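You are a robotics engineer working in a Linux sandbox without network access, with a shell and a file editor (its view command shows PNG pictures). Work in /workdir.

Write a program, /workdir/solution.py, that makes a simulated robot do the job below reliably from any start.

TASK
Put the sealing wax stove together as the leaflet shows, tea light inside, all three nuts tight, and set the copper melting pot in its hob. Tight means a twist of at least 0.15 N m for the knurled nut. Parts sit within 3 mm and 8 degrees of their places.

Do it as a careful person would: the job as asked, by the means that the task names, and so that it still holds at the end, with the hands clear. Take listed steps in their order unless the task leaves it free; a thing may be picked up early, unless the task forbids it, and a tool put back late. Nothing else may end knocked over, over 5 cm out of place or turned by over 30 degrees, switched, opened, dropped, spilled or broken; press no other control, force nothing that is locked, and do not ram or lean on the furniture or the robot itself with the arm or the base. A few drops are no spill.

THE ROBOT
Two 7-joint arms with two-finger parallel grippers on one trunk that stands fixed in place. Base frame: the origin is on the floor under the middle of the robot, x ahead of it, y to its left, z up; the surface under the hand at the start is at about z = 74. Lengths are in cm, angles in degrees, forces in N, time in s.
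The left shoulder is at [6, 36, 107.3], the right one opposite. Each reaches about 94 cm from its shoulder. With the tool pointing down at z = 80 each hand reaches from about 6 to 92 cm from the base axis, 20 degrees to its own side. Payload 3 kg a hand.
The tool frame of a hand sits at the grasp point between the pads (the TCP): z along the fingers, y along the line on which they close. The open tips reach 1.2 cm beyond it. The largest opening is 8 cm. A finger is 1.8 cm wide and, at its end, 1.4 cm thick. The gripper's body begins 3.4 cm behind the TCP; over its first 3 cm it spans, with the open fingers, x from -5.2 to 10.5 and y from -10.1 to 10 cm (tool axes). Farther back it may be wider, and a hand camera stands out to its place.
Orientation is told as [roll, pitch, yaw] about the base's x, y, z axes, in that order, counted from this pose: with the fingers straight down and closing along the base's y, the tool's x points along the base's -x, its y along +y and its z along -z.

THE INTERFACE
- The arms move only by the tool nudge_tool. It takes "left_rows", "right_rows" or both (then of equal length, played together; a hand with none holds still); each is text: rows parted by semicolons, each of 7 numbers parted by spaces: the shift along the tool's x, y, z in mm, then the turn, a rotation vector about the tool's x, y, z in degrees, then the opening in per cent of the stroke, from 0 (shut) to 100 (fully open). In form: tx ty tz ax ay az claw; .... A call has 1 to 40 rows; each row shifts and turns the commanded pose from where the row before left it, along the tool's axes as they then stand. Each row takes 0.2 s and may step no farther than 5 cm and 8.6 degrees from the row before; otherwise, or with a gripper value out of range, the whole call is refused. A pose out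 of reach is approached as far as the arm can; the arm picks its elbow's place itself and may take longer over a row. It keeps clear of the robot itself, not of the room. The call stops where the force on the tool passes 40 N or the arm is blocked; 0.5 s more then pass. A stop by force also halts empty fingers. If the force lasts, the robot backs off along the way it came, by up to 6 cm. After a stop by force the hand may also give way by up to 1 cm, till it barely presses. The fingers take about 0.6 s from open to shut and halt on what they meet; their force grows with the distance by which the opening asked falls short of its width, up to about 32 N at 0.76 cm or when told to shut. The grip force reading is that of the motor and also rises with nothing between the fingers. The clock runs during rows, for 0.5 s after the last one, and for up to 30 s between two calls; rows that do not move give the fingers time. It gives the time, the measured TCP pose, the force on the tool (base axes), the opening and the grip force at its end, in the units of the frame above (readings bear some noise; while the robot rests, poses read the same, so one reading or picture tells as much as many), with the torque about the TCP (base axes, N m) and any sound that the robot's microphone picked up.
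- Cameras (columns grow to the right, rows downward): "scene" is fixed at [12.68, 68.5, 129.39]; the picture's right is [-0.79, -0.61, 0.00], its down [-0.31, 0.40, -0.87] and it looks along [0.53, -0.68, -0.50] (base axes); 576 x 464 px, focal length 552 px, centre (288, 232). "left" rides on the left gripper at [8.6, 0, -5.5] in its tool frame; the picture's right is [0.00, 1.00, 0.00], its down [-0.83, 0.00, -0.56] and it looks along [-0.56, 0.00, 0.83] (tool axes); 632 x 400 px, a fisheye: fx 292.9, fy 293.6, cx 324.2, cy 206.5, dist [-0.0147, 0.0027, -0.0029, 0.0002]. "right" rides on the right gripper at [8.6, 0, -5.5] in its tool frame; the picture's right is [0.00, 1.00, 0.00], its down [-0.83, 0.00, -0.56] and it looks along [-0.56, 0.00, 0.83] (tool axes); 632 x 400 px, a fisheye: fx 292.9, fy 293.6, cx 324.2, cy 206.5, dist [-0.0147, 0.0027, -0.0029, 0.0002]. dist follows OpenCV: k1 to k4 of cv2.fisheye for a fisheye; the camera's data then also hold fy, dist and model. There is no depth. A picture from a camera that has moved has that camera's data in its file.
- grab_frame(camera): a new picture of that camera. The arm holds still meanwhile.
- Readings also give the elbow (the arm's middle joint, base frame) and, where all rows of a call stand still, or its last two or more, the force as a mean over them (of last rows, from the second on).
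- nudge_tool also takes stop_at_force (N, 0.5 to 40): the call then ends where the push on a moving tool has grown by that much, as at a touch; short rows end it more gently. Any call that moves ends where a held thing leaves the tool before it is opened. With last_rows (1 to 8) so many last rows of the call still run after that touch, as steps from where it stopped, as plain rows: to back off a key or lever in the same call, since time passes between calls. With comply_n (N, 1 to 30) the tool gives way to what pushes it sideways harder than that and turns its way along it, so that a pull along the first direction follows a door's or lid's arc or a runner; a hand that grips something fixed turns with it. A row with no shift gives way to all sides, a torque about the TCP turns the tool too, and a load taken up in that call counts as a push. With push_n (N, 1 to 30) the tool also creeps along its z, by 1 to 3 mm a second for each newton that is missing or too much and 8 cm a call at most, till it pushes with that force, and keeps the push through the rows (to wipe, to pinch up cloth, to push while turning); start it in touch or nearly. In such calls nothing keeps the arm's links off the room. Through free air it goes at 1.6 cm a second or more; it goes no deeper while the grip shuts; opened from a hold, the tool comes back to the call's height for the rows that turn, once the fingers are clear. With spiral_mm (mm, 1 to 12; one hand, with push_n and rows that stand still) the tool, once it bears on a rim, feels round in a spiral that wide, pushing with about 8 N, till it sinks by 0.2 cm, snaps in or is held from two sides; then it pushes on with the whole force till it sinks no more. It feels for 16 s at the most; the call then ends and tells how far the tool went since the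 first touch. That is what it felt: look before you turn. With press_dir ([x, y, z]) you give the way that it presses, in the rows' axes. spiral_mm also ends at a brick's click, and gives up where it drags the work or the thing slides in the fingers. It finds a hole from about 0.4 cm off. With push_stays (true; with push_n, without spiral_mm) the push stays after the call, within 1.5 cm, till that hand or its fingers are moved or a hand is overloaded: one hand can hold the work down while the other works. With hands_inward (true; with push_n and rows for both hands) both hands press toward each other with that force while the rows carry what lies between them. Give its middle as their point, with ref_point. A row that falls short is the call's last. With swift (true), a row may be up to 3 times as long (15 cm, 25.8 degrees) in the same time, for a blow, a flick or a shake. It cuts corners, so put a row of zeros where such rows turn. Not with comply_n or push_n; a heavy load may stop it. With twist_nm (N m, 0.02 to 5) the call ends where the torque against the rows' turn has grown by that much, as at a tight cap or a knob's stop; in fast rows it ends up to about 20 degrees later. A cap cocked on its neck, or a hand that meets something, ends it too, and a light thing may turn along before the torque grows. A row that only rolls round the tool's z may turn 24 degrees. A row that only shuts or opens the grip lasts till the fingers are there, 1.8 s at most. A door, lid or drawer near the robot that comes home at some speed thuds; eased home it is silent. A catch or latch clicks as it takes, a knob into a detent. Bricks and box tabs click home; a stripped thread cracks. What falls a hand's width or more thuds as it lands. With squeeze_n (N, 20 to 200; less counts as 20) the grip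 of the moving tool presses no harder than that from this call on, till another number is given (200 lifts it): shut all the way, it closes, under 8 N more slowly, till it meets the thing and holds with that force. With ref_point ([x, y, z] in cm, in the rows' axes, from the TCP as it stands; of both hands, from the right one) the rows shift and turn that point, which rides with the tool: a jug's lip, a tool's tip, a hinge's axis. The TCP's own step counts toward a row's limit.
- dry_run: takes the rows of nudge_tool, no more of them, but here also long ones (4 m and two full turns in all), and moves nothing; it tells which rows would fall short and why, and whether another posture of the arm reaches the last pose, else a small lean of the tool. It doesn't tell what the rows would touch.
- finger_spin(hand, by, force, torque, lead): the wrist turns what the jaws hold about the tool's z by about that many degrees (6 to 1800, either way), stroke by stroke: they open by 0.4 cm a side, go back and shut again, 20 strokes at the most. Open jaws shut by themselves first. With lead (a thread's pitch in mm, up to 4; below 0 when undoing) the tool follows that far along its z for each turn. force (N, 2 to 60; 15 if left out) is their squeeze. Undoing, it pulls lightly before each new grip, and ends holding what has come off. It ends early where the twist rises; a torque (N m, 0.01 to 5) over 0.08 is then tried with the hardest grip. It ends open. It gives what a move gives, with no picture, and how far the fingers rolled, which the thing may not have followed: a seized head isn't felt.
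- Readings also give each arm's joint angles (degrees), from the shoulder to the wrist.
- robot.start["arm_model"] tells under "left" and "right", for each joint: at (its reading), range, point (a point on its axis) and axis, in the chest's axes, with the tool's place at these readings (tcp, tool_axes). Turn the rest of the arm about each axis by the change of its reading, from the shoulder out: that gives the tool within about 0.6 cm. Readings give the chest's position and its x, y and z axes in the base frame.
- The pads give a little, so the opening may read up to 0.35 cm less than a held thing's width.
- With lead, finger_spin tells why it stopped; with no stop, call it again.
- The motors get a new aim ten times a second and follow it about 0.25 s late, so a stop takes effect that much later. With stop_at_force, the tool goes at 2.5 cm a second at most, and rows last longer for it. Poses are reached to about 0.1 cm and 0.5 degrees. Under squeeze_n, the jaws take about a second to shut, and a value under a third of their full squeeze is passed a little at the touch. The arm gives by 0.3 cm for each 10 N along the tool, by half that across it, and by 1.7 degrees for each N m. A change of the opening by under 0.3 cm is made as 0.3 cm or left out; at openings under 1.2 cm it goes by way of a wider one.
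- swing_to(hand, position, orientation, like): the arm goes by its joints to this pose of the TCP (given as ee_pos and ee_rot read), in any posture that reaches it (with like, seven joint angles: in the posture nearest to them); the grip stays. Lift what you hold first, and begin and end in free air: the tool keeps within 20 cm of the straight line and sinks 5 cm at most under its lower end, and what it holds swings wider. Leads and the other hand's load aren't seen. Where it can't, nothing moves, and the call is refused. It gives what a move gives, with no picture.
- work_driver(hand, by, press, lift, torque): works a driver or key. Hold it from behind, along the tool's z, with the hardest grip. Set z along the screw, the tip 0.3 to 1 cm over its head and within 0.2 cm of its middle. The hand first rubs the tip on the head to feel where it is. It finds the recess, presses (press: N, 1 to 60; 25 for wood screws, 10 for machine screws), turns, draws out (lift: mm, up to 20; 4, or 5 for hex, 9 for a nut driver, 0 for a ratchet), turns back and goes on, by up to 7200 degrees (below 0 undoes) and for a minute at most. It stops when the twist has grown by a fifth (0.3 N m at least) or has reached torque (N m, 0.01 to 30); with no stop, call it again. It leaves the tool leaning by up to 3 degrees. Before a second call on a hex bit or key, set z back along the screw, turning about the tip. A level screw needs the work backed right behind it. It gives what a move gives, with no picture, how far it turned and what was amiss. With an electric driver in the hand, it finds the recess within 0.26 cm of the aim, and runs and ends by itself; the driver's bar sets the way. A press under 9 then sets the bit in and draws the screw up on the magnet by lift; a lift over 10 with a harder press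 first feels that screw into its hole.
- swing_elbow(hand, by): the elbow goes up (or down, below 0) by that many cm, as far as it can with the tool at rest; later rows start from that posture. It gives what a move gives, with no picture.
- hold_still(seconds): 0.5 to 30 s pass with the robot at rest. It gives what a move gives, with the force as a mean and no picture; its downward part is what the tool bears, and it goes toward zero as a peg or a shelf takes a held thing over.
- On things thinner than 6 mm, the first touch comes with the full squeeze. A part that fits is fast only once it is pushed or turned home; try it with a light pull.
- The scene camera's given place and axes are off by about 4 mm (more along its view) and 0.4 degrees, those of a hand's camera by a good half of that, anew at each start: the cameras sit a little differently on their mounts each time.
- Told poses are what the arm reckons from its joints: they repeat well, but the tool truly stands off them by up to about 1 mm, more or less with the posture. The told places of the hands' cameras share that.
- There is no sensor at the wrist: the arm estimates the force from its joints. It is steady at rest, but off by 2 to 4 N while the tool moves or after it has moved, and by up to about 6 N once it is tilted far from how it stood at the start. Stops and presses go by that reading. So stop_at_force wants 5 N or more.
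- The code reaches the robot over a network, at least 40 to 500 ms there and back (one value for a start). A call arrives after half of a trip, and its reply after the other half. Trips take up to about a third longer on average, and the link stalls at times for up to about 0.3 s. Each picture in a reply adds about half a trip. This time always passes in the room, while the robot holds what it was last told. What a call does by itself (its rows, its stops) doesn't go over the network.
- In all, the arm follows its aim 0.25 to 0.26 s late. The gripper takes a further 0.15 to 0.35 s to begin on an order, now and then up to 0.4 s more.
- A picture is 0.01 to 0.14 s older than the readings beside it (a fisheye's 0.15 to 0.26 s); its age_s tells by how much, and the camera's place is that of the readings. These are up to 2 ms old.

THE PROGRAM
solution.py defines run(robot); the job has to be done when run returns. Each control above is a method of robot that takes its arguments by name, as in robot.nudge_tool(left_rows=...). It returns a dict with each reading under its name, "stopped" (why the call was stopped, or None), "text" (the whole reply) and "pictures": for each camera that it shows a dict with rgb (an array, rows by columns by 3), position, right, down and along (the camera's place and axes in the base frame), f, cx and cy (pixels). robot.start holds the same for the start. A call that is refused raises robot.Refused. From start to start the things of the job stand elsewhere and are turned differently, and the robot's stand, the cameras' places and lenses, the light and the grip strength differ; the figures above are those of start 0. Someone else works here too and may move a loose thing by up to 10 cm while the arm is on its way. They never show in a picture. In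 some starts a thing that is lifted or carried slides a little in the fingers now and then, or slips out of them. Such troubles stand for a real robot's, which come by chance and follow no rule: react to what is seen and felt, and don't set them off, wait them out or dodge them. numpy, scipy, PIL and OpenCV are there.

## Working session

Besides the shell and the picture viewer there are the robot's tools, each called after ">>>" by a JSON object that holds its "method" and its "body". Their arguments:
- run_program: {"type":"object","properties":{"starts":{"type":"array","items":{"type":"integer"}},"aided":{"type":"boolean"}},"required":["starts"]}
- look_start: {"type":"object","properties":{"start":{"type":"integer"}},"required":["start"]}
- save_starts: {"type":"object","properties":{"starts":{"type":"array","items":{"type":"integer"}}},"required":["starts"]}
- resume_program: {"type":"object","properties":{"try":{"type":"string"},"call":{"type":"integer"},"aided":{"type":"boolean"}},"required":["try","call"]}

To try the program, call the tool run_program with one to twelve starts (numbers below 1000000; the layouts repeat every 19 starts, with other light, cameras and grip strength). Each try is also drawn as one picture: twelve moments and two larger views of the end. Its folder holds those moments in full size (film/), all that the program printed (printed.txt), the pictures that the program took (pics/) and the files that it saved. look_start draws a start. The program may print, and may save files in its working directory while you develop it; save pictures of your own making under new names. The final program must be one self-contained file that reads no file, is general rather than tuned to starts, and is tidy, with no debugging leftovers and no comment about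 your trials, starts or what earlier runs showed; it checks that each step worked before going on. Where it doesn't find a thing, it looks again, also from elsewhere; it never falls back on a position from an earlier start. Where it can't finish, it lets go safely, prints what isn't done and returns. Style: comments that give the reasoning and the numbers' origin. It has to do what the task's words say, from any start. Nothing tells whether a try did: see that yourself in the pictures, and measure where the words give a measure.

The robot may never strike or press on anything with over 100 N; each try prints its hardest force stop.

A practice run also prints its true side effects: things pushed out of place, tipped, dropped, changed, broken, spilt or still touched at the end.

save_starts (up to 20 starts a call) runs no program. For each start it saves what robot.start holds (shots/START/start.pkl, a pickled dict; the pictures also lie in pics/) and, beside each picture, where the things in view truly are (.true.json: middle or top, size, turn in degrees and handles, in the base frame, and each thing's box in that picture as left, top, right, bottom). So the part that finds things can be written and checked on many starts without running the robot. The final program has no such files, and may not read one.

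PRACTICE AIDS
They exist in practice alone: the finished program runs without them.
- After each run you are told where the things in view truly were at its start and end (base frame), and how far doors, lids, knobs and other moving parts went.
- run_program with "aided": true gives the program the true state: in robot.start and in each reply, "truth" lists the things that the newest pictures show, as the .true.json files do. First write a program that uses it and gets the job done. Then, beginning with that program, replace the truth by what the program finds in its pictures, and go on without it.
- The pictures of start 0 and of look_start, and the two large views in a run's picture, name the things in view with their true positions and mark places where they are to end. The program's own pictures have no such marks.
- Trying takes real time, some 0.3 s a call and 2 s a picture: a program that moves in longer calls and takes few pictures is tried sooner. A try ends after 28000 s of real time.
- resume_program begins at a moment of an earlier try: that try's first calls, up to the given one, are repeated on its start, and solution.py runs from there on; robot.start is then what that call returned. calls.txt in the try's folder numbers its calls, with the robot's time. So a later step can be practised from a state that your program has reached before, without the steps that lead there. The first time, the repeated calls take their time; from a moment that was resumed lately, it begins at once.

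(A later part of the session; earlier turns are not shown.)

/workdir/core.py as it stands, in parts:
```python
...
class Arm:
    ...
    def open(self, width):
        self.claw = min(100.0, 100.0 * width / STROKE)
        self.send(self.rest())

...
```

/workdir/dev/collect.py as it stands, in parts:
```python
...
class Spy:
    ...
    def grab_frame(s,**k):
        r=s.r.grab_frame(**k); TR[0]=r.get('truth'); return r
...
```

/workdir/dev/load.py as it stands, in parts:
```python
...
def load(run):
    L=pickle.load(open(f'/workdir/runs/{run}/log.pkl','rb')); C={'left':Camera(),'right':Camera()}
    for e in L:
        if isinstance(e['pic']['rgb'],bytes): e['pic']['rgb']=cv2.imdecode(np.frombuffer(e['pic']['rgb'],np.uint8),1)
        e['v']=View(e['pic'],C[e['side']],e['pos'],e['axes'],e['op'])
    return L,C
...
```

>>> {"method": "run_program", "body": {"starts": [75,77,79,74], "aided": true}}

```text
start 75: the program ran to its end; ended at 2433 s after 1501 calls; force stops 0; side effects: stove nut is still touched; picture: runs/033_start75/film.png
truly, at the start (base frame, cm): stove base middle [76.0, -9.7, 79.0], turned -164.0 degrees; tea light middle [75.3, -36.1, 75.7], turned 102.0 degrees; brass pillar middle [51.3, 17.9, 76.3], turned -53.0 degrees; brass pillar middle [80.1, 6.9, 77.2], turned 95.0 degrees; brass pillar middle [67.3, 26.3, 77.2], turned 110.0 degrees; hob plate middle [63.1, 10.0, 76.5], turned -90.0 degrees; copper melting pot middle [62.2, -24.4, 76.2], turned 58.0 degrees; knurled nut middle [53.5, 3.1, 74.9], turned 14.0 degrees; knurled nut middle [73.7, -28.7, 75.6], turned -36.0 degrees; knurled nut middle [56.1, -34.4, 75.6], turned -172.0 degrees; stove work board middle [69.2, -8.0, 75.1], turned -90.0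 degrees
truly, at the end (base frame, cm): stove base middle [61.5, -7.8, 79.0], turned -165.0 degrees; tea light middle [61.4, -7.8, 77.4], turned 86.0 degrees; brass pillar middle [57.1, -6.5, 79.4], turned -83.0 degrees; brass pillar middle [64.7, -4.6, 79.4], turned 82.0 degrees; brass pillar middle [62.6, -12.2, 79.4], turned 78.0 degrees; hob plate middle [61.5, -7.8, 81.9], turned -45.0 degrees; copper melting pot middle [62.3, -24.4, 76.2], turned 58.0 degrees; knurled nut middle [64.7, -4.5, 82.8], turned 45.0 degrees; knurled nut middle [57.0, -6.6, 82.8], turned -27.0 degrees; knurled nut middle [62.6, -12.2, 82.9], turned -49.0 degrees; stove work board middle [69.3, -7.9, 75.1], turned -90.0 degrees; stove leaflet middle [96.6, 6.7, 87.3], turned -89.0 degrees
tightening nut 2: the nut does not come tight
tightening nut 2: the nut does not come tight
tightening nut 2: the nut does not come tight
pen(AROUND_NUT)
    ~~~~~~~~~~~^^^^^^^^^^^^
  File "solution.py", line 691, in open
    self.send(self.rest())
    ~~~~~~~~~^^^^^^^^^^^^^
  File "solution.py", line 1528, in g
    try: r=f(s,*a,**k)
           ~^^^^^^^^^^
  File "solution.py", line 598, in send
    if self.call(self.robot.nudge_tool, **{f"{self.side}_rows": text}, **options):
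       ~~~~~~~~~^^^^^^^^^^^^^^^^^^^^^^^^^^^^^^^^^^^^^^^^^^^^^^^^^^^^^^^^^^^^^^^^^
  File "solution.py", line 584, in call
    reply = control(**arguments)
  File "solution.py", line 1501, in g
    if s.n>_MAXCALLS: raise KeyboardInterrupt('too many calls')
                      ^^^^^^^^^^^^^^^^^^^^^^^^^^^^^^^^^^^^^^^^^
KeyboardInterrupt: too many calls

min right elbow y -38.2 at call 1398; swings 28

start 77: the program ran to its end; ended at 2078 s after 1385 calls; force stops 0; side effects: none; picture: runs/033_start77/film.png
truly, at the start (base frame, cm): stove base middle [82.7, 0.0, 79.0], turned 61.0 degrees; tea light middle [66.5, -19.4, 75.7], turned -94.0 degrees; brass pillar middle [79.8, 28.4, 77.2], turned 77.0 degrees; brass pillar middle [84.0, 25.5, 77.2], turned -50.0 degrees; brass pillar middle [79.8, 13.7, 77.2], turned -103.0 degrees; hob plate middle [69.5, 22.8, 76.5], turned -94.0 degrees; copper melting pot middle [78.9, -19.0, 76.2], turned -101.0 degrees; knurled nut middle [67.0, -2.6, 75.6], turned 128.0 degrees; knurled nut middle [59.8, -28.0, 75.6], turned 150.0 degrees; knurled nut middle [67.4, -11.9, 75.6], turned -154.0 degrees; stove work board middle [74.3, 4.5, 75.1], turned -94.0 degrees
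truly, at the end (base frame, cm): stove base middle [66.0, 1.8, 79.0], turned 55.0 degrees; tea light middle [66.0, 1.8, 77.4], turned -21.0 degrees; brass pillar middle [65.6, -2.8, 79.4], turned 30.0 degrees; brass pillar middle [62.2, 4.4, 79.4], turned -68.0 degrees; brass pillar middle [70.2, 3.8, 79.4], turned -123.0 degrees; hob plate middle [65.9, 1.8, 81.9], turned -65.0 degrees; copper melting pot middle [66.0, 1.8, 82.5], turned -89.0 degrees; knurled nut middle [62.2, 4.4, 82.8], turned 146.0 degrees; knurled nut middle [65.6, -2.8, 82.8], turned 145.0 degrees; knurled nut middle [70.2, 3.8, 82.8], turned 150.0 degrees
tightening nut 2: the nut does not come tight
tightening nut 2: the nut does not come tight
The stove is built.
min right elbow y -37.4 at call 137; swings 17

start 79: the program ran to its end; ended at 630 s after 363 calls; force stops 1, the hardest at 41 N; side effects: none; picture: runs/033_start79/film.png
truly, at the start (base frame, cm): stove base middle [64.9, -9.7, 79.0], turned 78.0 degrees; tea light middle [63.2, -44.0, 75.7], turned -90.0 degrees; brass pillar middle [72.1, 11.3, 77.2], turned -115.0 degrees; brass pillar middle [59.3, 15.2, 77.2], turned -16.0 degrees; brass pillar middle [53.6, 13.1, 76.3], turned 172.0 degrees; hob plate middle [63.3, 5.4, 76.5], turned -90.0 degrees; copper melting pot middle [73.2, -47.0, 76.2], turned 96.0 degrees; knurled nut middle [64.9, -24.4, 75.6], turned -136.0 degrees; knurled nut middle [63.5, -30.8, 75.6], turned 17.0 degrees; knurled nut middle [76.8, -29.6, 75.6], turned -164.0 degrees; stove work board middle [69.4, -12.6, 75.1], turned -90.0 degrees
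truly, at the end (base frame, cm): stove base middle [61.8, -11.6, 79.0], turned 79.0 degrees; tea light middle [61.8, -11.6, 77.4], turned -87.0 degrees; brass pillar middle [64.8, -8.2, 79.4], turned -132.0 degrees; brass pillar middle [63.2, -16.0, 79.4], turned -27.0 degrees; brass pillar middle [57.3, -10.7, 79.4], turned 158.0 degrees; hob plate middle [61.8, -11.6, 82.3], turned -41.0 degrees; copper melting pot middle [73.2, -47.0, 76.2], turned 96.0 degrees; knurled nut middle [64.9, -24.4, 75.6], turned -136.0 degrees; knurled nut middle [63.5, -30.8, 75.6], turned 17.0 degrees; knurled nut middle [76.8, -29.6, 75.6], turned -164.0 degrees; stove work board middle [69.4, -12.6, 75.1], turned -90.0 degrees; blue tape gun middle [71.3, 65.7, 76.9], turned 5.0 degrees
hob plate: the plate does not sit in its place
hob plate: no plate is to be seen
hob plate: no plate is to be seen
hob plate: the hand met something on its way
hob plate: no plate is to be seen
hob plate: no plate is to be seen
Not done: hob plate, nut 1, running down nut 1, nut 2, running down nut 2, nut 3, running down nut 3, tightening nut 1, tightening nut 2, tightening nut 3, melting pot
min right elbow y -43.6 at call 312; swings 23

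start 74: the program ran to its end; ended at 1380 s after 847 calls; force stops 0; side effects: none; picture: runs/033_start74/film.png
truly, at the start (base frame, cm): stove base middle [79.1, 9.6, 79.0], turned 176.0 degrees; tea light middle [57.4, -34.8, 75.7], turned -136.0 degrees; brass pillar middle [51.0, 21.8, 76.3], turned 70.0 degrees; brass pillar middle [66.6, -0.2, 77.2], turned 51.0 degrees; brass pillar middle [74.1, 25.8, 77.2], turned -64.0 degrees; hob plate middle [63.0, 12.0, 76.5], turned -90.0 degrees; copper melting pot middle [74.5, -35.7, 76.2], turned -78.0 degrees; knurled nut middle [69.2, -11.1, 75.6], turned 97.0 degrees; knurled nut middle [62.6, -23.9, 75.6], turned 77.0 degrees; knurled nut middle [57.8, -40.3, 75.6], turned -85.0 degrees; stove work board middle [69.0, -6.0, 75.1], turned -90.0 degrees
truly, at the end (base frame, cm): stove base middle [61.6, -10.9, 79.0], turned 170.0 degrees; tea light middle [61.6, -10.9, 77.4], turned 140.0 degrees; brass pillar middle [58.1, -8.0, 79.4], turned 36.0 degrees; brass pillar middle [65.9, -9.4, 79.4], turned 32.0 degrees; brass pillar middle [60.8, -15.5, 79.4], turned -98.0 degrees; hob plate middle [61.5, -11.0, 81.9], turned -70.0 degrees; copper melting pot middle [61.5, -11.0, 82.5], turned -57.0 degrees; knurled nut middle [58.1, -8.0, 82.8], turned -36.0 degrees; knurled nut middle [65.9, -9.3, 82.8], turned 18.0 degrees; knurled nut middle [60.8, -15.4, 82.8], turned -98.0 degrees; stove work board middle [69.2, -5.9, 75.1], turned -90.0 degrees
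The stove is built.
min right elbow y -37.4 at call 447; swings 17
```

```bash
cd /workdir && grep -n "" runs/033_start75/trace.txt | sed -n '/== tightening nut 1/,$p' | cut -c1-150 | head -130
```

```text
184: 938.8 == tightening nut 1 call 481
185: 938.8  hold left [ 62.42 -12.67  85.07] [  0. -52.  80.] -130.0 -70.0
186: 954.0  inspect left 0.85 [61.31 -7.86] 44 err [ 0.01 -0.06  0.05] tilt 0/0 dyaw 0.4
187: 954.0  hold left [ 62.39 -12.7   85.07] [  0. -52.  80.] -130.0 -70.0
188: 971.5   #496 STOP row 8 (right hand): fo 
189: 990.4   stroke 60 twist 0.02 [-2.  -0.4 -1.3] nut [ 0.11  0.03 -0.81] rel 276 base -165
190: 997.0   stroke 52 twist 0.06 [-2.   1.5 -0.2] nut [-0.07  0.04 -0.8 ] rel 222 base -165
191:1003.2   stroke 45 twist -0.08 [-0.7  1.6 -0.8] nut [ 0.03  0.05 -0.84] rel 178 base -165
192:1009.6   stroke 38 twist 0.03 [-0.3  1.7 -0.6] nut [-0.01  0.03 -0.84] rel 140 base -165
193:1015.9   stroke 60 twist 0.03 [-1.6  1.8 -1.3] nut [ 0.12  0.02 -0.84] rel 80 base -165
194:1022.5   stroke 52 twist -0.04 [-1.7  1.5 -0.8] nut [ 0.09  0.07 -0.89] rel 28 base -165
195:1029.2   stroke 45 twist -0.02 [-0.2  0.5 -0.9] nut [ 0.08  0.06 -0.93] rel 342 base -165
196:1035.5   stroke 38 twist -0.02 [-1.6  0.1 -1.5] nut [ 0.07  0.02 -0.88] rel 305 base -165
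197:1042.2   stroke 60 twist 0.00 [-0.2  1.7  0.2] nut [ 0.1   0.06 -0.93] rel 245 base -165
198:1048.8   stroke 52 twist 0.16 [-1.7  1.9 -1.2] nut [ 0.09  0.06 -0.92] rel 212 base -165
199:1055.1   stroke 45 twist -0.16 [-2.9  0.9  0.8] nut [ 0.07  0.05 -0.91] rel 211 base -165
200:1061.2   stroke 38 twist -0.04 [-1.5  2.1 -2.2] nut [ 0.11  0.08 -0.95] rel 211 base -165
201:1067.6   stroke 60 twist 0.16 [-1.9  0.9 -1.3] nut [ 0.1   0.07 -0.94] rel 210 base -165
202:1074.2   stroke 52 twist 0.14 [-1.5  0.6 -0.3] nut [ 0.09  0.08 -0.95] rel 210 base -165
203:1080.6   stroke 45 twist -0.09 [-1.6  0.7 -2.1] nut [ 0.07  0.03 -0.85] rel 210 base -165
204:1086.7   stroke 38 twist -0.05 [-2.3  0.2 -0.5] nut [ 0.07  0.05 -0.93] rel 210 base -165
205:1093.0   stroke 60 twist 0.13 [-1.4  2.3 -0.1] nut [ 0.1   0.05 -0.97] rel 210 base -165
206:1099.6   stroke 52 twist 0.04 [-2.2  0.1 -1.6] nut [ 0.07  0.05 -0.9 ] rel 210 base -165
207:1106.0   stroke 45 twist -0.11 [-1.   2.5 -2.1] nut [ 0.06  0.1  -0.96] rel 210 base -165
208:1112.3   stroke 38 twist -0.07 [ 0.8  0.1 -0.9] nut [ 0.06  0.09 -0.89] rel 210 base -165
209:1118.6   stroke 60 twist 0.12 [-0.2  1.1 -1.9] nut [ 0.05  0.04 -0.95] rel 210 base -165
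210:1125.1   stroke 52 twist 0.23 [-2.7  1.9 -1.2] nut [ 0.03  0.07 -0.92] rel 210 base -165
211:1131.5   stroke 30 twist 0.15 [-2.3  1.5  0. ] nut [ 0.03  0.01 -0.93] rel 210 base -165
212:1137.7   stroke 45 twist -0.17 [-0.6  0.7 -0.1] nut [ 0.01  0.05 -0.88] rel 210 base -165
213:1144.2   stroke 38 twist 0.05 [ 0.1  1.9 -1.7] nut [ 0.07  0.05 -0.95] rel 210 base -165
214:1150.7   stroke 60 twist 0.05 [-3.1  1.1 -0.7] nut [ 0.06  0.07 -0.94] rel 210 base -165
215:1157.1   stroke 52 twist 0.08 [-1.3  0.7  0.7] nut [ 0.06  0.08 -0.88] rel 209 base -165
216:1163.5   stroke 45 twist -0.23 [-2.5  0.5 -1.1] nut [ 0.04  0.06 -0.95] rel 209 base -165
217:1169.4   stroke 38 twist 0.12 [-3.4  0.6 -1.7] nut [ 0.05  0.03 -0.96] rel 209 base -165
218:1175.9   stroke 60 twist 0.16 [-2.2  0.1 -1.9] nut [ 0.03  0.08 -0.92] rel 209 base -165
219:1182.4   stroke 52 twist 0.09 [-0.8  1.4 -1.9] nut [ 0.03  0.05 -0.96] rel 209 base -165
220:1188.8   stroke 45 twist -0.05 [-3.1  0.9  1. ] nut [ 0.01  0.02 -0.95] rel 209 base -165
221:1194.8   stroke 38 twist 0.02 [-0.9  2.  -1.6] nut [ 0.02  0.04 -0.97] rel 209 base -165
222:1201.2   stroke 60 twist -0.01 [-1.8  0.2 -2.3] nut [ 0.03  0.02 -0.9 ] rel 208 base -165
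223:1207.6   stroke 52 twist 0.23 [-1.1  2.8 -1.2] nut [ 0.06  0.04 -0.93] rel 208 base -165
224:1229.0 == tightening nut 2 call 685
225:1229.0  hold left [ 62.77 -12.87  84.98] [  0. -62. 120.] -95.0 -25.0
226:1237.0  inspect left 0.85 [61.31 -7.88] 45 err [0.01 0.02 0.05] tilt 0/0 dyaw -0.3
227:1237.0  hold left [ 62.89 -12.82  84.98] [  0. -62. 130.] -85.0 -5.0
228:1237.0   elbow left [27.5, 20.92, 126.7]
229:1258.6   #699 STOP row 9 (right hand): fo 
230:1277.4   stroke 80 twist -0.02 [-1.7  3.3 -0.3] nut [ 0.05  0.06 -0.79] rel 201 base -165
231:1284.3   stroke 72 twist 0.02 [-2.9  0.3  0.6] nut [ 0.04  0.07 -0.8 ] rel 130 base -165
232:1290.8   stroke 65 twist 0.01 [ 0.4  1.3 -0.4] nut [ 0.04  0.11 -0.75] rel 65 base -165
233:1297.4   stroke 58 twist -0.02 [-3.1 -1.1 -0.6] nut [ 0.07  0.06 -0.77] rel 8 base -165
234:1304.5   stroke 80 twist -0.02 [-1.5  0.8  0. ] nut [ 0.06  0.06 -0.91] rel 288 base -165
235:1311.5   stroke 72 twist 0.05 [-0.7  1.1  0.2] nut [ 0.07  0.05 -0.88] rel 221 base -165
236:1318.2   stroke 65 twist -0.05 [ 0.   0.4 -0.3] nut [ 0.03  0.06 -0.89] rel 156 base -165
237:1324.9   stroke 58 twist -0.11 [-1.8  1.5  0.2] nut [ 0.02  0.06 -0.89] rel 141 base -165
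238:1331.8   stroke 80 twist 0.03 [-0.9  1.5 -1.4] nut [-0.01  0.07 -0.91] rel 141 base -166
239:1338.8   stroke 72 twist 0.16 [-1.4 -0.1 -1.3] nut [ 0.    0.09 -0.88] rel 141 base -166
240:1345.7   stroke 65 twist -0.04 [-0.6  1.9 -1.7] nut [ 0.03  0.09 -0.92] rel 141 base -165
241:1352.2   stroke 58 twist -0.05 [-2.6  0.1  0.1] nut [ 0.04  0.05 -0.86] rel 140 base -165
242:1359.2   stroke 80 twist 0.06 [-2.5  1.1  0.2] nut [ 0.04  0.07 -0.92] rel 140 base -165
243:1366.1   stroke 72 twist 0.10 [-2.4  0.  -0.9] nut [ 0.02  0.08 -0.91] rel 141 base -166
244:1372.9   stroke 65 twist 0.07 [-1.6  1.4  1. ] nut [ 0.02  0.07 -0.93] rel 141 base -166
245:1379.5   stroke 58 twist -0.01 [-2.   1.4  1.6] nut [ 0.02  0.07 -0.88] rel 141 base -166
246:1386.3   stroke 80 twist 0.06 [-1.1  0.5 -0.7] nut [ 0.04  0.1  -0.82] rel 140 base -165
247:1393.2   stroke 72 twist 0.02 [-2.1  1.1 -0.3] nut [ 0.03  0.07 -0.79] rel 140 base -165
248:1400.0   stroke 65 twist -0.04 [-1.3  1.1  0.9] nut [ 0.02  0.07 -0.9 ] rel 140 base -165
249:1406.7   stroke 58 twist -0.05 [-2.2  2.5 -2.3] nut [ 0.    0.07 -0.83] rel 141 base -166
250:1413.8   stroke 80 twist -0.04 [-2.4  1.3  1.3] nut [ 0.04  0.09 -0.79] rel 140 base -165
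251:1420.8   stroke 72 twist 0.11 [-1.9  2.  -0.7] nut [ 0.01  0.07 -0.87] rel 140 base -165
252:1427.3   stroke 65 twist 0.06 [-0.5  0.3 -1.3] nut [ 0.03  0.04 -0.89] rel 140 base -165
253:1433.7   stroke 58 twist -0.07 [-0.1  2.7 -0.3] nut [ 0.    0.1  -0.91] rel 140 base -165
254:1440.6   stroke 80 twist 0.03 [-1.5  1.5 -1.7] nut [ 0.03  0.07 -0.91] rel 140 base -165
255:1447.7   stroke 72 twist 0.10 [-2.   0.  -0.8] nut [ 0.05  0.04 -0.8 ] rel 140 base -165
256:1454.7   stroke 65 twist 0.07 [-1.4  0.  -1.4] nut [ 0.04  0.08 -0.89] rel 140 base -165
257:1461.3   stroke 58 twist -0.07 [-0.4  0.  -0.9] nut [ 0.03  0.07 -0.89] rel 140 base -165
258:1469.8   stroke 80 twist -0.03 [-0.9  0.9 -1.2] nut [ 0.04  0.13 -0.94] rel 141 base -166
259:1476.9   stroke 72 twist 0.05 [-0.7 -1.9 -0.7] nut [ 0.03  0.12 -0.92] rel 140 base -165
260:1483.6   stroke 65 twist 0.01 [-0.9  0.8 -2.4] nut [ 0.02  0.1  -0.88] rel 141 base -166
261:1490.1   stroke 58 twist 0.01 [-2.4  2.1 -0.5] nut [ 0.    0.11 -0.9 ] rel 140 base -165
262:1496.8   stroke 80 twist 0.04 [-0.4  0.7  0. ] nut [ 0.12  0.07 -0.87] rel 141 base -166
263:1503.4   stroke 72 twist 0.18 [-2.9  0.9 -1.9] nut [ 0.02  0.1  -0.83] rel 141 base -166
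264:1510.2   stroke 65 twist -0.06 [-3.   1.9 -1.6] nut [-0.01  0.12 -0.92] rel 140 base -165
265:1516.9   stroke 58 twist 0.04 [-1.4  1.  -0.5] nut [ 0.08  0.1  -0.82] rel 140 base -166
266:1523.8   stroke 80 twist 0.04 [-2.4  0.7 -0.1] nut [ 0.    0.12 -0.81] rel 140 base -166
267:1530.7   stroke 72 twist 0.08 [-0.3  2.6 -1.3] nut [ 0.    0.09 -0.85] rel 140 base -166
268:1537.2   stroke 65 twist 0.07 [-1.5  2.5 -0.9] nut [ 0.14  0.05 -0.88] rel 140 base -166
269:1543.8   stroke 58 twist 0.07 [-3.8  1.3  0.2] nut [ 0.01  0.06 -0.85] rel 140 base -166
270:1567.2 !! MISHAP in tighten the nut does not come tight pic 105 call 914 [(array([ 55.94,  36.01, 101.9 ]), array([-0.3, -0.1,  0.2]), 3.83), (arr
271:1579.6 survey pot(62,-24|0.94)
272:1579.6  hold left [ 62.72 -12.82  84.98] [  0. -62. 120.] -95.0 -25.0
273:1590.6  inspect left 0.85 [61.35 -7.88] 44 err [-0.05 -0.08  0.05] tilt 0/0 dyaw 0.2
274:1590.6  hold left [ 62.8  -12.89  84.98] [  0. -62. 120.] -95.0 -25.0
275:1590.6   elbow left [28.41, 22.01, 126.4]
276:1611.8   #937 STOP row 10 (right hand): f 
277:1628.5   stroke 70 twist -0.02 [-0.7  1.1  0.3] nut [ 0.04  0.01 -0.95] rel 140 base -166
278:1635.3   stroke 62 twist 0.03 [-1.9  1.2 -2.3] nut [ 0.05  0.   -0.97] rel 140 base -166
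279:1641.7   stroke 55 twist 0.06 [-0.2  1.7 -0.9] nut [ 0.04 -0.01 -0.97] rel 140 base -166
280:1648.3   stroke 48 twist 0.02 [-0.6  1.8 -0.9] nut [ 0.03  0.08 -0.86] rel 140 base -166
281:1655.3   stroke 70 twist -0.10 [-1.6  1.4 -2. ] nut [ 0.03  0.   -0.95] rel 140 base -166
282:1662.1   stroke 62 twist 0.09 [-0.5  0.4 -1.5] nut [ 0.04  0.   -0.95] rel 140 base -166
283:1668.4   stroke 55 twist 0.07 [0.4 0.1 0.3] nut [ 0.07  0.12 -0.89] rel 140 base -166
284:1674.8   stroke 48 twist 0.07 [-2.9  0.4  0.8] nut [ 0.01  0.11 -0.87] rel 140 base -166
285:1682.7   stroke 70 twist -0.06 [-2.1 -0.5 -1.3] nut [ 0.02 -0.04 -0.88] rel 140 base -165
286:1689.2   stroke 62 twist 0.04 [-1.1  1.8 -0.3] nut [ 0.04  0.   -0.86] rel 140 base -165
287:1695.7   stroke 55 twist 0.06 [-0.8  0.4 -0.6] nut [ 0.03  0.01 -0.78] rel 140 base -165
288:1702.2   stroke 48 twist 0.14 [-1.8  1.1 -0.3] nut [ 0.02 -0.05 -0.89] rel 140 base -165
289:1709.1   stroke 70 twist -0.04 [-1.5  0.5 -0.8] nut [ 0.01 -0.04 -0.87] rel 140 base -165
290:1715.9   stroke 62 twist -0.03 [-0.4  0.6 -1.7] nut [ 0.03 -0.06 -0.89] rel 140 base -165
291:1722.0   stroke 55 twist 0.00 [-1.5 -0.2 -0.4] nut [ 0.01  0.01 -0.76] rel 140 base -165
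292:1728.7   stroke 48 twist 0.23 [-2.3  1.3  0.4] nut [ 0.   -0.03 -0.88] rel 140 base -165
293:1734.8   stroke 30 twist 0.17 [-1.7  3.  -1.2] nut [-0.01  0.11 -0.88] rel 139 base -165
294:1741.6   stroke 70 twist 0.07 [ 0.3  1.1 -0.7] nut [ 0.03 -0.01 -0.87] rel 140 base -165
295:1748.5   stroke 62 twist -0.12 [-1.3  1.5  1.9] nut [ 0.05 -0.03 -0.78] rel 140 base -165
296:1755.0   stroke 55 twist 0.05 [ 0.9  1.8 -0.5] nut [ 0.02 -0.05 -0.78] rel 140 base -165
297:1761.5   stroke 48 twist 0.16 [ 0.1  0.  -1.9] nut [ 0.03 -0.07 -0.88] rel 139 base -165
298:1768.7   stroke 70 twist -0.12 [-2.  -0.5  0.5] nut [ 0.03 -0.03 -0.79] rel 139 base -165
299:1775.4   stroke 62 twist -0.05 [0.3 0.7 0.9] nut [ 0.03 -0.05 -0.78] rel 139 base -165
300:1782.3   stroke 55 twist 0.03 [-2.4  0.3  0.8] nut [ 0.03 -0.01 -0.78] rel 139 base -165
301:1788.7   stroke 48 twist 0.16 [-2.   1.3 -0.2] nut [ 0.05 -0.02 -0.9 ] rel 140 base -165
302:1795.3   stroke 70 twist -0.07 [-2.   2.3 -0.3] nut [ 0.07 -0.07 -0.84] rel 140 base -165
303:1802.5   stroke 62 twist 0.02 [-0.6 -0.2 -1.8] nut [ 0.03 -0.04 -0.89] rel 139 base -165
304:1809.1   stroke 55 twist 0.12 [-0.5 -0.3 -1.1] nut [ 0.15  0.1  -0.87] rel 139 base -165
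305:1815.6   stroke 48 twist -0.02 [-0.9 -0.5 -1.5] nut [ 0.1   0.05 -0.88] rel 139 base -165
306:1822.1   stroke 70 twist -0.05 [-2.2  2.  -0.5] nut [ 0.02 -0.03 -0.86] rel 139 base -165
307:1828.7   stroke 62 twist 0.02 [-2.   2.4 -1.3] nut [ 0.08  0.11 -0.85] rel 139 base -165
308:1835.1   stroke 55 twist 0.15 [-1.7  0.8 -1.9] nut [ 0.04  0.11 -0.83] rel 139 base -165
309:1842.2   stroke 48 twist 0.15 [-0.1  0.6 -0.1] nut [ 0.04  0.01 -0.89] rel 139 base -165
310:1849.8   stroke 70 twist -0.12 [-1.4 -0.8 -1.8] nut [ 0.01 -0.07 -0.88] rel 139 base -165
311:1856.7   stroke 62 twist 0.00 [-2.7  0.8  0. ] nut [ 0.06  0.12 -0.83] rel 139 base -165
312:1863.7   stroke 55 twist 0.04 [0.  0.7 0. ] nut [ 0.05 -0.04 -0.8 ] rel 139 base -165
313:1871.5   stroke 48 twist 0.00 [-1.4  0.7 -0.5] nut [ 0.05 -0.03 -0.87] rel 139 base -166
```

```bash
cd /workdir && sed -n '/== hob plate/,$p' runs/033_start79/trace.txt | cut -c1-260 | head -70
```

```text
 336.5 == hob plate call 210
 342.2  examine left plate [63.28  5.37 76.36] err [-0.02 -0.03  0.06] tilt 0/0 dyaw 0.5
 342.2  pick plate [65.08  8.55 76.86] [  0.    0.  -29.5]
 352.7  picked, hover support 0.92
 358.0  watch pic 63 op 4.37  err [ 0.01 -0.05  0.04] tilt 0/0 dyaw -0.5
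 358.0  locate 0.62 err [ 0.08 -0.    0.05] tilt 0/0 dyaw -0.4
 360.4   #227 STOP row 11 (left hand): fo 
 363.3   feel True left 0.70 [-0.4  0.8  0.3] [-0.25  0.23 -0.03]
 363.3  watch pic 64 op 4.37  err [0.03 0.04 0.05] tilt 0/0 dyaw -0.3
 363.3   #229 STOP row 4 (left hand): for 
 365.1   feel True left 0.70 [-0.1  0.3  0.1] [-0.08  0.3   0.04]
 365.1  watch pic 65 op 4.37  err [ 0.02 -0.06  0.06] tilt 0/0 dyaw -0.3
 365.1  lowered True [60.66 -8.09 82.66] [ 0.  -0.5 18.7] high 0.46
 373.4  inspect left 0.74 [ 61.83 -11.57] 47 err [0.03 0.03 0.05] tilt 0/0 dyaw -2.0
 379.1  inspect left 0.76 [ 61.82 -11.57] 47 err [0.02 0.03 0.05] tilt 0/0 dyaw -1.7
 379.1  confirm ('plate', 0) False 0.79 [0.04 0.03 0.45]
 379.1 !! MISHAP in mount the plate does not sit in its place pic 69 call 240 [(array([ 60.94, -12.76,  92.01]), array([   0.2,    0.1, -125.2]), 5.46), (array([ 55.99, -36.03, 102.05]), array([-0.1,  0. ,  0.2]), 4.72)]
 379.1   elbow left [29.0, 20.7, 124.71]
 393.2 survey pot(73,-47|0.96) nut(63,-31|0.89) nut(77,-30|0.78) nut(65,-24|0.72)
 417.3  inspect right 0.73 [ 61.82 -11.55] 45 err [0.02 0.05 0.05] tilt 0/0 dyaw -3.8
 423.1  inspect right 0.70 [ 61.85 -11.55] 52 err [0.05 0.05 0.05] tilt 0/0 dyaw 3.1
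 423.1  confirm ('plate', 0) False 0.73 [0.13 0.06 0.49]
 423.1 !! MISHAP in take no plate is to be seen pic 77 call 259 [(array([ 56.08,  36.01, 101.97]), array([-0.1, -0.1,  0. ]), 7.96), (array([ 61.35, -10.18,  92.02]), array([ -0.1,  -0.1, 108.6]), 8.0)]
 435.7 survey pot(73,-47|0.91) nut(63,-31|0.94) nut(77,-30|0.90) nut(65,-24|0.82)
 457.1  inspect right 0.70 [ 61.83 -11.55] 48 err [0.03 0.05 0.05] tilt 0/0 dyaw -1.1
 463.0  inspect right 0.70 [ 61.84 -11.57] 52 err [0.04 0.03 0.05] tilt 0/0 dyaw 3.2
 463.0  confirm ('plate', 0) False 0.71 [0.13 0.08 0.48]
 463.0 !! MISHAP in take no plate is to be seen pic 85 call 278 [(array([ 55.97,  36.02, 101.93]), array([0. , 0. , 0.4]), 7.96), (array([ 61.38, -10.21,  92.02]), array([ -0.3,   0.4, 108.6]), 8.0)]
 478.9 survey pla(59,-70|0.55 t29) pot(73,-47|0.94) nut(63,-31|0.79) nut(77,-30|0.81) nut(65,-24|0.73)
 505.1  inspect right 0.71 [ 61.84 -11.54] 45 err [0.04 0.06 0.05] tilt 0/0 dyaw -3.9
 511.0  inspect right 0.71 [ 61.83 -11.53] 52 err [0.03 0.07 0.05] tilt 0/0 dyaw 3.2
 511.0  confirm ('plate', 0) False 0.72 [0.11 0.04 0.48]
 511.0   elbow right [24.69, -30.77, 133.6]
 525.5   #311 STOP row 2 (right hand): th 
 526.5 !! MISHAP in move the hand met something on its way pic 93 call 311 [(array([ 56.03,  35.97, 101.97]), array([-0.2,  0.4,  0.1]), 7.96), (array([ 59.09, -64.14,  88.39]), array([-1.9,  0.5, 15.5]), 8.0)]
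 539.0 survey pot(73,-47|0.93) nut(63,-31|0.90) nut(77,-30|0.87) nut(65,-24|0.81)
 561.9  inspect right 0.63 [ 61.81 -11.58] 46 err [0.01 0.02 0.05] tilt 0/0 dyaw -3.5
 561.9   elbow right [25.41, -30.89, 133.11]
 568.3   elbow right [25.39, -32.0, 133.3]
 570.7  inspect right 0.70 [ 61.83 -11.55] 52 err [0.03 0.05 0.05] tilt 0/0 dyaw 3.2
 570.7  confirm ('plate', 0) False 0.72 [0.11 0.08 0.51]
 570.7 !! MISHAP in take no plate is to be seen pic 101 call 333 [(array([ 56.  ,  35.98, 102.15]), array([0. , 0. , 0.2]), 7.96), (array([ 61.3 , -10.19,  92.05]), array([  0.1,   0. , 108.4]), 8.0)]
 572.6   elbow right [25.29, -32.2, 133.4]
 584.8 survey pot(73,-47|0.93) nut(63,-31|0.95) nut(77,-30|0.80) nut(65,-24|0.72)
 609.5   elbow right [25.79, -31.69, 132.91]
 611.9  inspect right 0.73 [ 61.84 -11.56] 46 err [0.04 0.04 0.05] tilt 0/0 dyaw -3.3
 611.9   elbow right [25.89, -31.99, 132.9]
 615.4   elbow right [25.7, -30.99, 132.91]
 619.4   elbow right [24.6, -30.19, 133.51]
 622.1  inspect right 0.70 [ 61.87 -11.56] 52 err [0.07 0.04 0.05] tilt 0/0 dyaw 3.1
 622.1  confirm ('plate', 0) False 0.72 [0.12 0.06 0.46]
 622.1 !! MISHAP in take no plate is to be seen pic 109 call 359 [(array([ 55.94,  35.97, 102.04]), array([0.2, 0. , 0. ]), 7.96), (array([ 61.47, -10.17,  91.96]), array([  0.1,   0. , 108.5]), 8.0)]
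```

```bash
cd /workdir && for f in runs/0{1,2,3}*/trace.txt; do awk -v f=$f '/== hob plate/{p=1} /== nut 1/{p=0} p&&/lowered/{print f, $NF}' $f; done | sed 's/runs.//;s/.trace.txt//' | awk '{printf "%s:%s  ",$1,$2} END{print ""}' | fold -w 200; cat dev/load.py; python - <<'E'
import sys; sys.path.insert(0,'dev')
import pickle,cv2,numpy as np
L=pickle.load(open('runs/033_start79/log.pkl','rb'))
ims=[cv2.imdecode(np.frombuffer(L[i]['pic']['rgb'],np.uint8),1)[...,::-1] for i in (63,65,66,68)]
cv2.imwrite('pics/p79.png',np.vstack([np.hstack(ims[:2]),np.hstack(ims[2:])]))
for i in (63,64,65,66,68):
    for t in L[i]['truth']:
        if t['name'] in('hob plate','stove base','brass pillar'): print(i,t['name'],t['centre'],t['yaw'],t['tilt'])
E
```

```text
013_start1:0.05  013_start2:0.07  013_start3:0.08  013_start5:0.07  013_start7:0.16  013_start9:0.08  014_start13:0.23  014_start2:0.01  014_start3:0.04  014_start7:0.11  017_start19:0.11  017_start20
:-0.05  017_start23:0.06  017_start25:0.02  017_start31:0.12  017_start34:2.21  017_start34:0.24  017_start37:0.09  018_start38:0.05  018_start39:-0.00  018_start42:0.26  018_start44:-0.05  018_start4
6:0.04  018_start47:0.09  018_start48:0.24  018_start49:0.05  018_start50:0.03  018_start53:0.05  018_start56:0.04  026_start58:0.14  026_start60:0.02  026_start63:0.05  031_start50:2.84  031_start50:
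2.87  031_start50:2.89  031_start50:0.26  031_start58:0.09  031_start60:0.03  031_start63:0.01  033_start74:0.07  033_start75:0.07  033_start77:0.08  033_start79:0.46  
import sys,pickle,glob,time,os
sys.path.insert(0,'/workdir/dev')
from mont import mont
exec(open('/workdir/src/a_head.py').read()+open('/workdir/src/b_vision.py').read())
np.set_printoptions(precision=2,suppress=True,linewidth=200)
KIND={'stove base':'base','tea light':'tea light','brass pillar':'pillar','hob plate':'plate','knurled nut':'nut','copper melting pot':'pot'}
def load(run):
    L=pickle.load(open(f'/workdir/runs/{run}/log.pkl','rb')); C={'left':Camera(),'right':Camera()}
    for e in L:
        if isinstance(e['pic']['rgb'],bytes): e['pic']['rgb']=cv2.imdecode(np.frombuffer(e['pic']['rgb'],np.uint8),1)
        e['v']=View(e['pic'],C[e['side']],e['pos'],e['axes'],e['op'])
    return L,C
def truth(e,kind,near=None):
    T=[t for t in e['truth'] or [] if KIND.get(t['name'])==kind]
    if near is not None: T.sort(key=lambda t:np.linalg.norm(np.array(t['centre'])-near))
    return T
def show(v,parts,size=140,scale=2,at=None):
    im=cv2.resize((255*(v.lens['rgb'][:,:,::-1]/255.)**0.75).astype(np.uint8),None,fx=scale,fy=scale,interpolation=cv2.INTER_CUBIC)
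    for p in parts:
        P=p.outline(v.eye)[0]; P=P[v.sees(P)]
        for u in v.project(P): cv2.circle(im,tuple(((u+0.5)*scale*16-8).astype(int).tolist()),12,(0,255,0),-1,cv2.LINE_AA,4)
    if size is None: return im
    c=(v.project(parts[0].middle if at is None else at)*scale).astype(int); s=size*scale//2
    im=np.pad(im,((s,s),(s,s),(0,0))); c=np.clip(c,0,[632*scale,400*scale]); return im[c[1]:c[1]+2*s,c[0]:c[0]+2*s].copy()
def calib(L,C,verbose=False):
    S=[e['v'] for e in L if e['tag']=='survey']
    b=recognise(S,'base',patches(S,'base',np.array([70,-3.]),24,54)[0]); out=[]
    for s in ('left','right'):
        V=[e['v'] for e in L if e['tag']=='calib' and e['side']==s]
        q=fit(b.placed(at_height(b.pos,BOARD),about_z(b.yaw)),V,np.array([2,2,1e-3,.03,.03,.3]),(10,8,6,4,3,2,2,2),calibrate=True); out.append(q)
        T=truth(L[0],'base')[0]
        if verbose: print('  ',s,len(V),'sup %.2f'%q.support,q.pos-T['centre']+[0,0,4.1],'tilt %.1f dyaw %.1f'%(q.tilt,(q.yaw-T['yaw']-90+60)%120-60),C[s].error[:3],np.degrees(C[s].error[3:]))
    return S,out
63 stove base [61.7, -11.6, 79.0] 79.0 0
63 brass pillar [64.7, -8.2, 79.4] -132.0 0
63 brass pillar [63.2, -16.0, 79.4] -27.0 0
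63 brass pillar [57.3, -10.7, 79.4] 158.0 0
63 hob plate [61.7, -11.6, 84.7] -41.0 0
64 stove base [61.8, -11.6, 79.0] 79.0 0
64 brass pillar [64.8, -8.2, 79.4] -132.0 0
64 brass pillar [63.2, -16.0, 79.4] -27.0 0
64 brass pillar [57.3, -10.7, 79.4] 158.0 0
64 hob plate [61.8, -11.6, 82.3] -41.0 0
65 stove base [61.8, -11.6, 79.0] 79.0 0
65 brass pillar [64.8, -8.2, 79.4] -132.0 0
65 brass pillar [63.2, -16.0, 79.4] -27.0 0
65 brass pillar [57.3, -10.7, 79.4] 158.0 0
65 hob plate [61.8, -11.5, 82.3] -41.0 0
66 stove base [61.8, -11.6, 79.0] 79.0 0
66 brass pillar [64.8, -8.2, 79.4] -132.0 0
66 brass pillar [63.2, -16.0, 79.4] -27.0 0
66 brass pillar [57.3, -10.7, 79.4] 158.0 0
66 hob plate [61.8, -11.6, 82.3] -41.0 0
68 stove base [61.8, -11.6, 79.0] 79.0 0
68 brass pillar [64.8, -8.2, 79.4] -132.0 0
68 brass pillar [63.2, -16.0, 79.4] -27.0 0
68 brass pillar [57.3, -10.7, 79.4] 158.0 0
68 hob plate [61.8, -11.6, 82.3] -41.0 0
```

View /workdir/pics/p79.png

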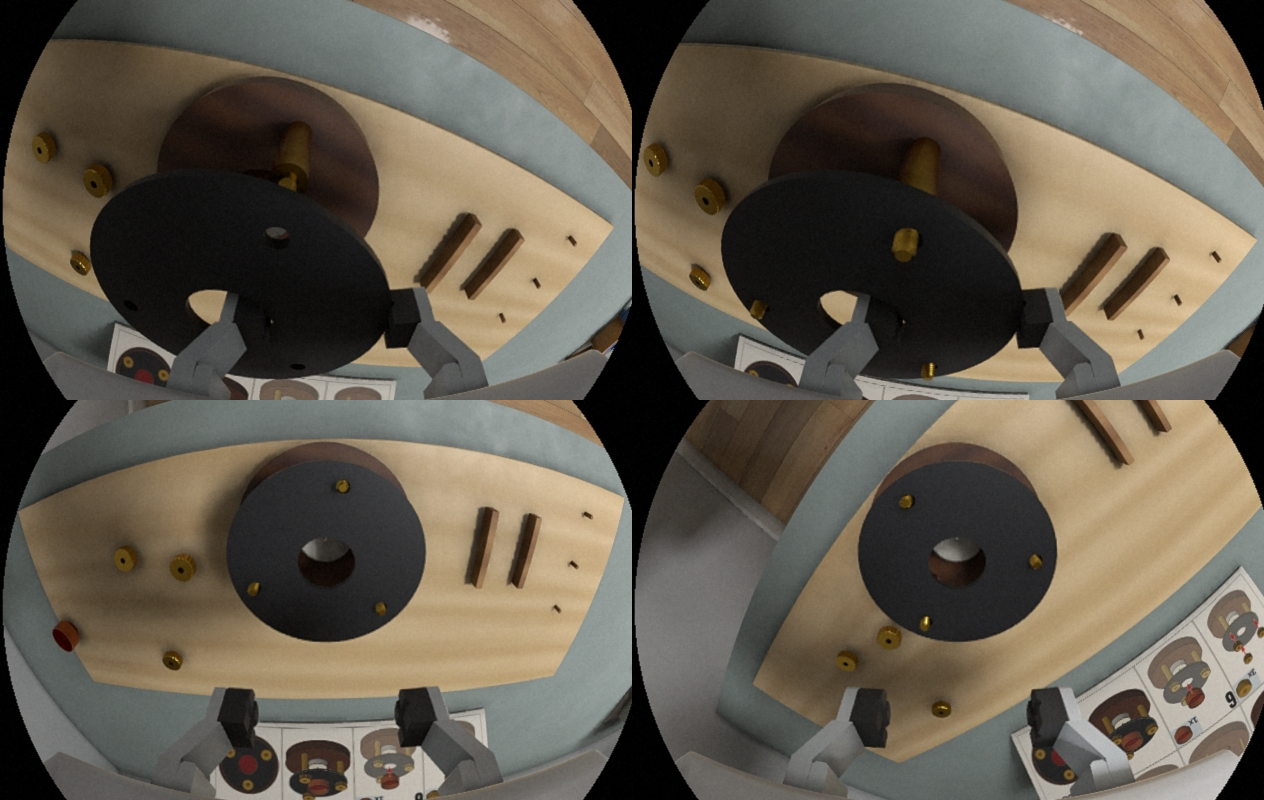

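```bash
cd /workdir && awk '$2>1395 && $2<1410' runs/033_start75/calls.txt; ls dev; sed -n '/== tightening nut 1/,$p' runs/033_start77/trace.txt | grep -E "stroke|==|!!|hold" | awk '/stroke/{printf "%s/%s(%s) ",$3,$5,$(NF-2); next}{print ""; print}' | cut -c1-900
cat > solution.py <<'E'
import numpy as np, cv2
def rows(a,claw,row):
    n=int(abs(a)/row)+1
    return "; ".join(["0 0 0 0 0 %.3f %.1f"%(a/n,claw)]*n)
def run(robot):
    def nud(tag,r,**k):
        x=robot.nudge_tool(left_rows=r,**k)
        print(tag,'yaw %.1f'%x['left_ee_rot'][2],'Tz %.3f'%x['left_torque'][2],'op',x['left_opening'],'gf',x['left_grasp_force'],x['stopped'])
        return x
    def nut():
        t=robot.grab_frame(camera='left')['truth']; p=np.array(robot.start['left_ee_pos'])
        b=[q for q in t if q['name']=='stove base'][0]; n=min([q for q in t if q['name']=='knurled nut'],key=lambda q:np.linalg.norm(q['centre']-p))
        print('   nut rel',(n['yaw']-b['yaw'])%360,'base',b['yaw'])
    O=47.5
    print(robot.start['left_ee_rot'],robot.start['left_opening']); nut()
    nud('back',rows(-60,O,23))
    for tw in (0.05,0.1,0.15):
        y0=nud('still',rows(0,O,23))['left_ee_rot'][2]
        x=nud('open fingers twist %.2f'%tw,rows(50,O,4),twist_nm=tw)
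        nud('back',rows(x['left_ee_rot'][2]-y0,O,23))
    for row in (2,8):
      for tw in (0.15,0.2,0.25,0.3,0.4):
        y0=nud('shut',rows(0,0,23),squeeze_n=200)['left_ee_rot'][2]
        x=nud('row %d twist %.2f'%(row,tw),rows(50,0,row),twist_nm=tw)
        nud('open',rows(0,O,23))
        robot.nudge_tool(left_rows=rows(x['left_ee_rot'][2]-y0,O,23))
      nut()
    nud('shut',rows(0,0,23),squeeze_n=200)
    print([robot.nudge_tool(left_rows=rows(2,0,4))['left_torque'][2] for _ in range(25)])
    nud('open',rows(0,O,23)); nut()
E
```

```text
795 1395.4 s nudge_tool
796 1396.9 s nudge_tool
797 1398.4 s nudge_tool
798 1400.0 s nudge_tool
799 1400.4 s grab_frame
800 1402.2 s nudge_tool
801 1403.6 s nudge_tool
802 1405.2 s nudge_tool
803 1406.7 s nudge_tool
804 1407.0 s grab_frame
805 1408.8 s nudge_tool
c2.py
col.py
collect.py
e1.py
e2.py
e3.py
e4.py
e40.py
e5.py
e6.py
ed.py
final_025.py
final_032.py
glare.pkl
glare_cases.pkl
glare_oth.pkl
hook.py
kin.py
lib0.py
load.py
m1.py
m2.py
mess.py
mont.py
o.png
pp.sh
reg.py
seq.py
t1.py
t10.py
t11.py
t12.py
t13.py
t14.py
t15.py
t16.py
t17.py
t18.py
t19.py
t2.py
t20.py
t21.py
t22.py
t23.py
t24.py
t25.py
t26.py
t27.py
t28.py
t29.py
t3.py
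t30.py
t31.py
t32.py
t33.py
t34.py
t35.py
t36.py
t37.py
t38.py
t39.py
t4.py
t40.py
t41.py
t42.py
t5.py
t6.py
t7.py
t8.py
t9.py
vis0.py
x1.py
x2.py
xbase.py

 828.0 == tightening nut 1 call 459

 828.0  hold left [65.35 -3.35 84.98] [  0. -62.  80.] -132.0 -72.0

 841.7  hold left [65.37 -3.27 84.98] [  0. -62.  80.] -132.0 -72.0
60/-0.03(151) 52/-0.02(99) 45/-0.07(54) 38/0.02(16) 60/0.03(314) 52/-0.01(261) 45/-0.02(217) 38/0.02(179) 60/0.06(120) 52/0.05(93) 45/0.15(93) 38/0.23(93) 30/0.21(93) 
 962.3 == tightening nut 2 call 553

 962.3  hold left [65.59 -3.27 84.98] [  0. -62. 100.] -114.0 -44.0

 969.6  hold left [65.64 -3.23 84.98] [  0. -62. 100.] -114.0 -44.0
70/0.16(118) 62/-0.02(57) 55/0.11(3) 48/0.01(315) 70/0.05(245) 62/0.02(182) 55/0.04(128) 48/0.00(96) 70/0.03(96) 62/-0.09(95) 55/-0.15(95) 48/-0.02(95) 70/-0.04(95) 62/0.10(95) 55/-0.12(95) 48/0.03(95) 70/0.14(95) 62/0.07(95) 55/-0.03(95) 48/0.12(95) 70/0.08(95) 62/0.11(95) 55/-0.04(94) 48/0.14(95) 70/0.08(94) 62/0.02(94) 55/-0.04(94) 48/0.10(94) 70/0.10(94) 62/0.20(94) 30/-0.09(94) 55/-0.06(94) 48/0.03(94) 70/0.16(94) 62/0.03(94) 55/-0.09(94) 48/0.06(94) 70/0.06(94) 62/0.03(93) 55/-0.01(94) 
1257.0 !! MISHAP in tighten the nut does not come tight pic 104 call 780 [(array([ 56.17,  35.98, 101.96]), array([-0.2,  0.1, -0.4]), 3.8), (array([ 55.97, -36.03, 101.96]), array([ 0. ,  0.1, -0.1]), 0.0)]

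1268.5  hold left [65.59 -3.2  84.98] [  0. -62. 100.] -114.0 -44.0

1279.1  hold left [65.69 -3.2  84.98] [  0. -62. 100.] -114.0 -44.0
70/0.14(94) 62/0.04(94) 55/-0.08(93) 48/0.04(93) 70/0.11(93) 62/0.16(94) 55/0.15(93) 48/0.06(93) 70/0.01(93) 62/0.09(93) 55/-0.02(94) 48/0.15(93) 70/0.10(93) 62/-0.05(93) 55/-0.05(93) 48/0.10(93) 70/0.13(93) 62/0.02(93) 55/-0.03(93) 48/0.08(93) 70/-0.07(92) 62/0.01(92) 55/-0.10(93) 48/0.00(92) 70/0.06(93) 62/-0.02(92) 55/-0.01(93) 48/0.08(92) 70/0.15(93) 62/0.05(92) 55/-0.13(92) 48/0.13(92) 70/-0.01(93) 62/0.23(92) 30/0.00(92) 55/-0.04(92) 48/0.07(93) 70/0.00(92) 62/-0.08(92) 55/0.04(92) 
1567.6 !! MISHAP in tighten the nut does not come tight pic 110 call 1018 [(array([ 55.83,  35.89, 102.1 ]), array([ 0.2, -0.2,  0.2]), 3.8), (array([ 55.96, -36.01, 101.93]), array([ 0.2, -0.1, -0.1]), 0.0)]

1578.8  hold left [65.91 -3.11 84.98] [  0. -62. 120.] -104.0 -24.0

1591.3  hold left [65.98 -3.12 84.98] [  0. -62. 120.] -104.0 -24.0
80/-0.21(92) 72/-0.09(92) 65/0.14(92) 58/-0.01(92) 80/-0.12(92) 72/0.01(92) 65/0.13(92) 58/0.05(92) 80/-0.07(91) 72/-0.06(91) 65/0.18(91) 58/0.25(91) 30/0.14(91) 80/-0.09(91) 72/0.13(91) 65/-0.07(91) 58/0.14(91) 80/-0.06(91) 72/0.00(91) 65/0.09(91) 58/0.10(91) 80/-0.10(91) 72/0.09(91) 65/0.11(91) 58/0.19(91) 
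1792.1 == tightening nut 3 call 1180

1792.1  hold right [62.09  5.23 84.86] [  0. -62. 280.] 64.0 134.0

1800.1  hold right [62.    5.14 84.86] [  0. -62. 280.] 64.0 134.0
70/-0.09(111) 62/-0.06(48) 55/-0.03(352) 48/-0.06(305) 70/-0.01(234) 62/-0.01(172) 55/-0.01(118) 48/0.03(91) 70/0.13(91) 62/0.01(91) 55/0.09(91) 48/-0.03(91) 70/0.04(90) 62/0.04(90) 55/-0.05(91) 48/0.12(90) 70/0.14(90) 62/-0.07(90) 55/-0.01(90) 48/0.00(90) 70/0.20(91) 30/0.01(91) 62/-0.08(90) 55/0.08(90) 48/0.04(90) 70/0.10(90) 62/-0.13(90) 55/0.03(91) 48/0.10(90) 70/0.23(90) 
2028.5 == melting pot call 1357
```

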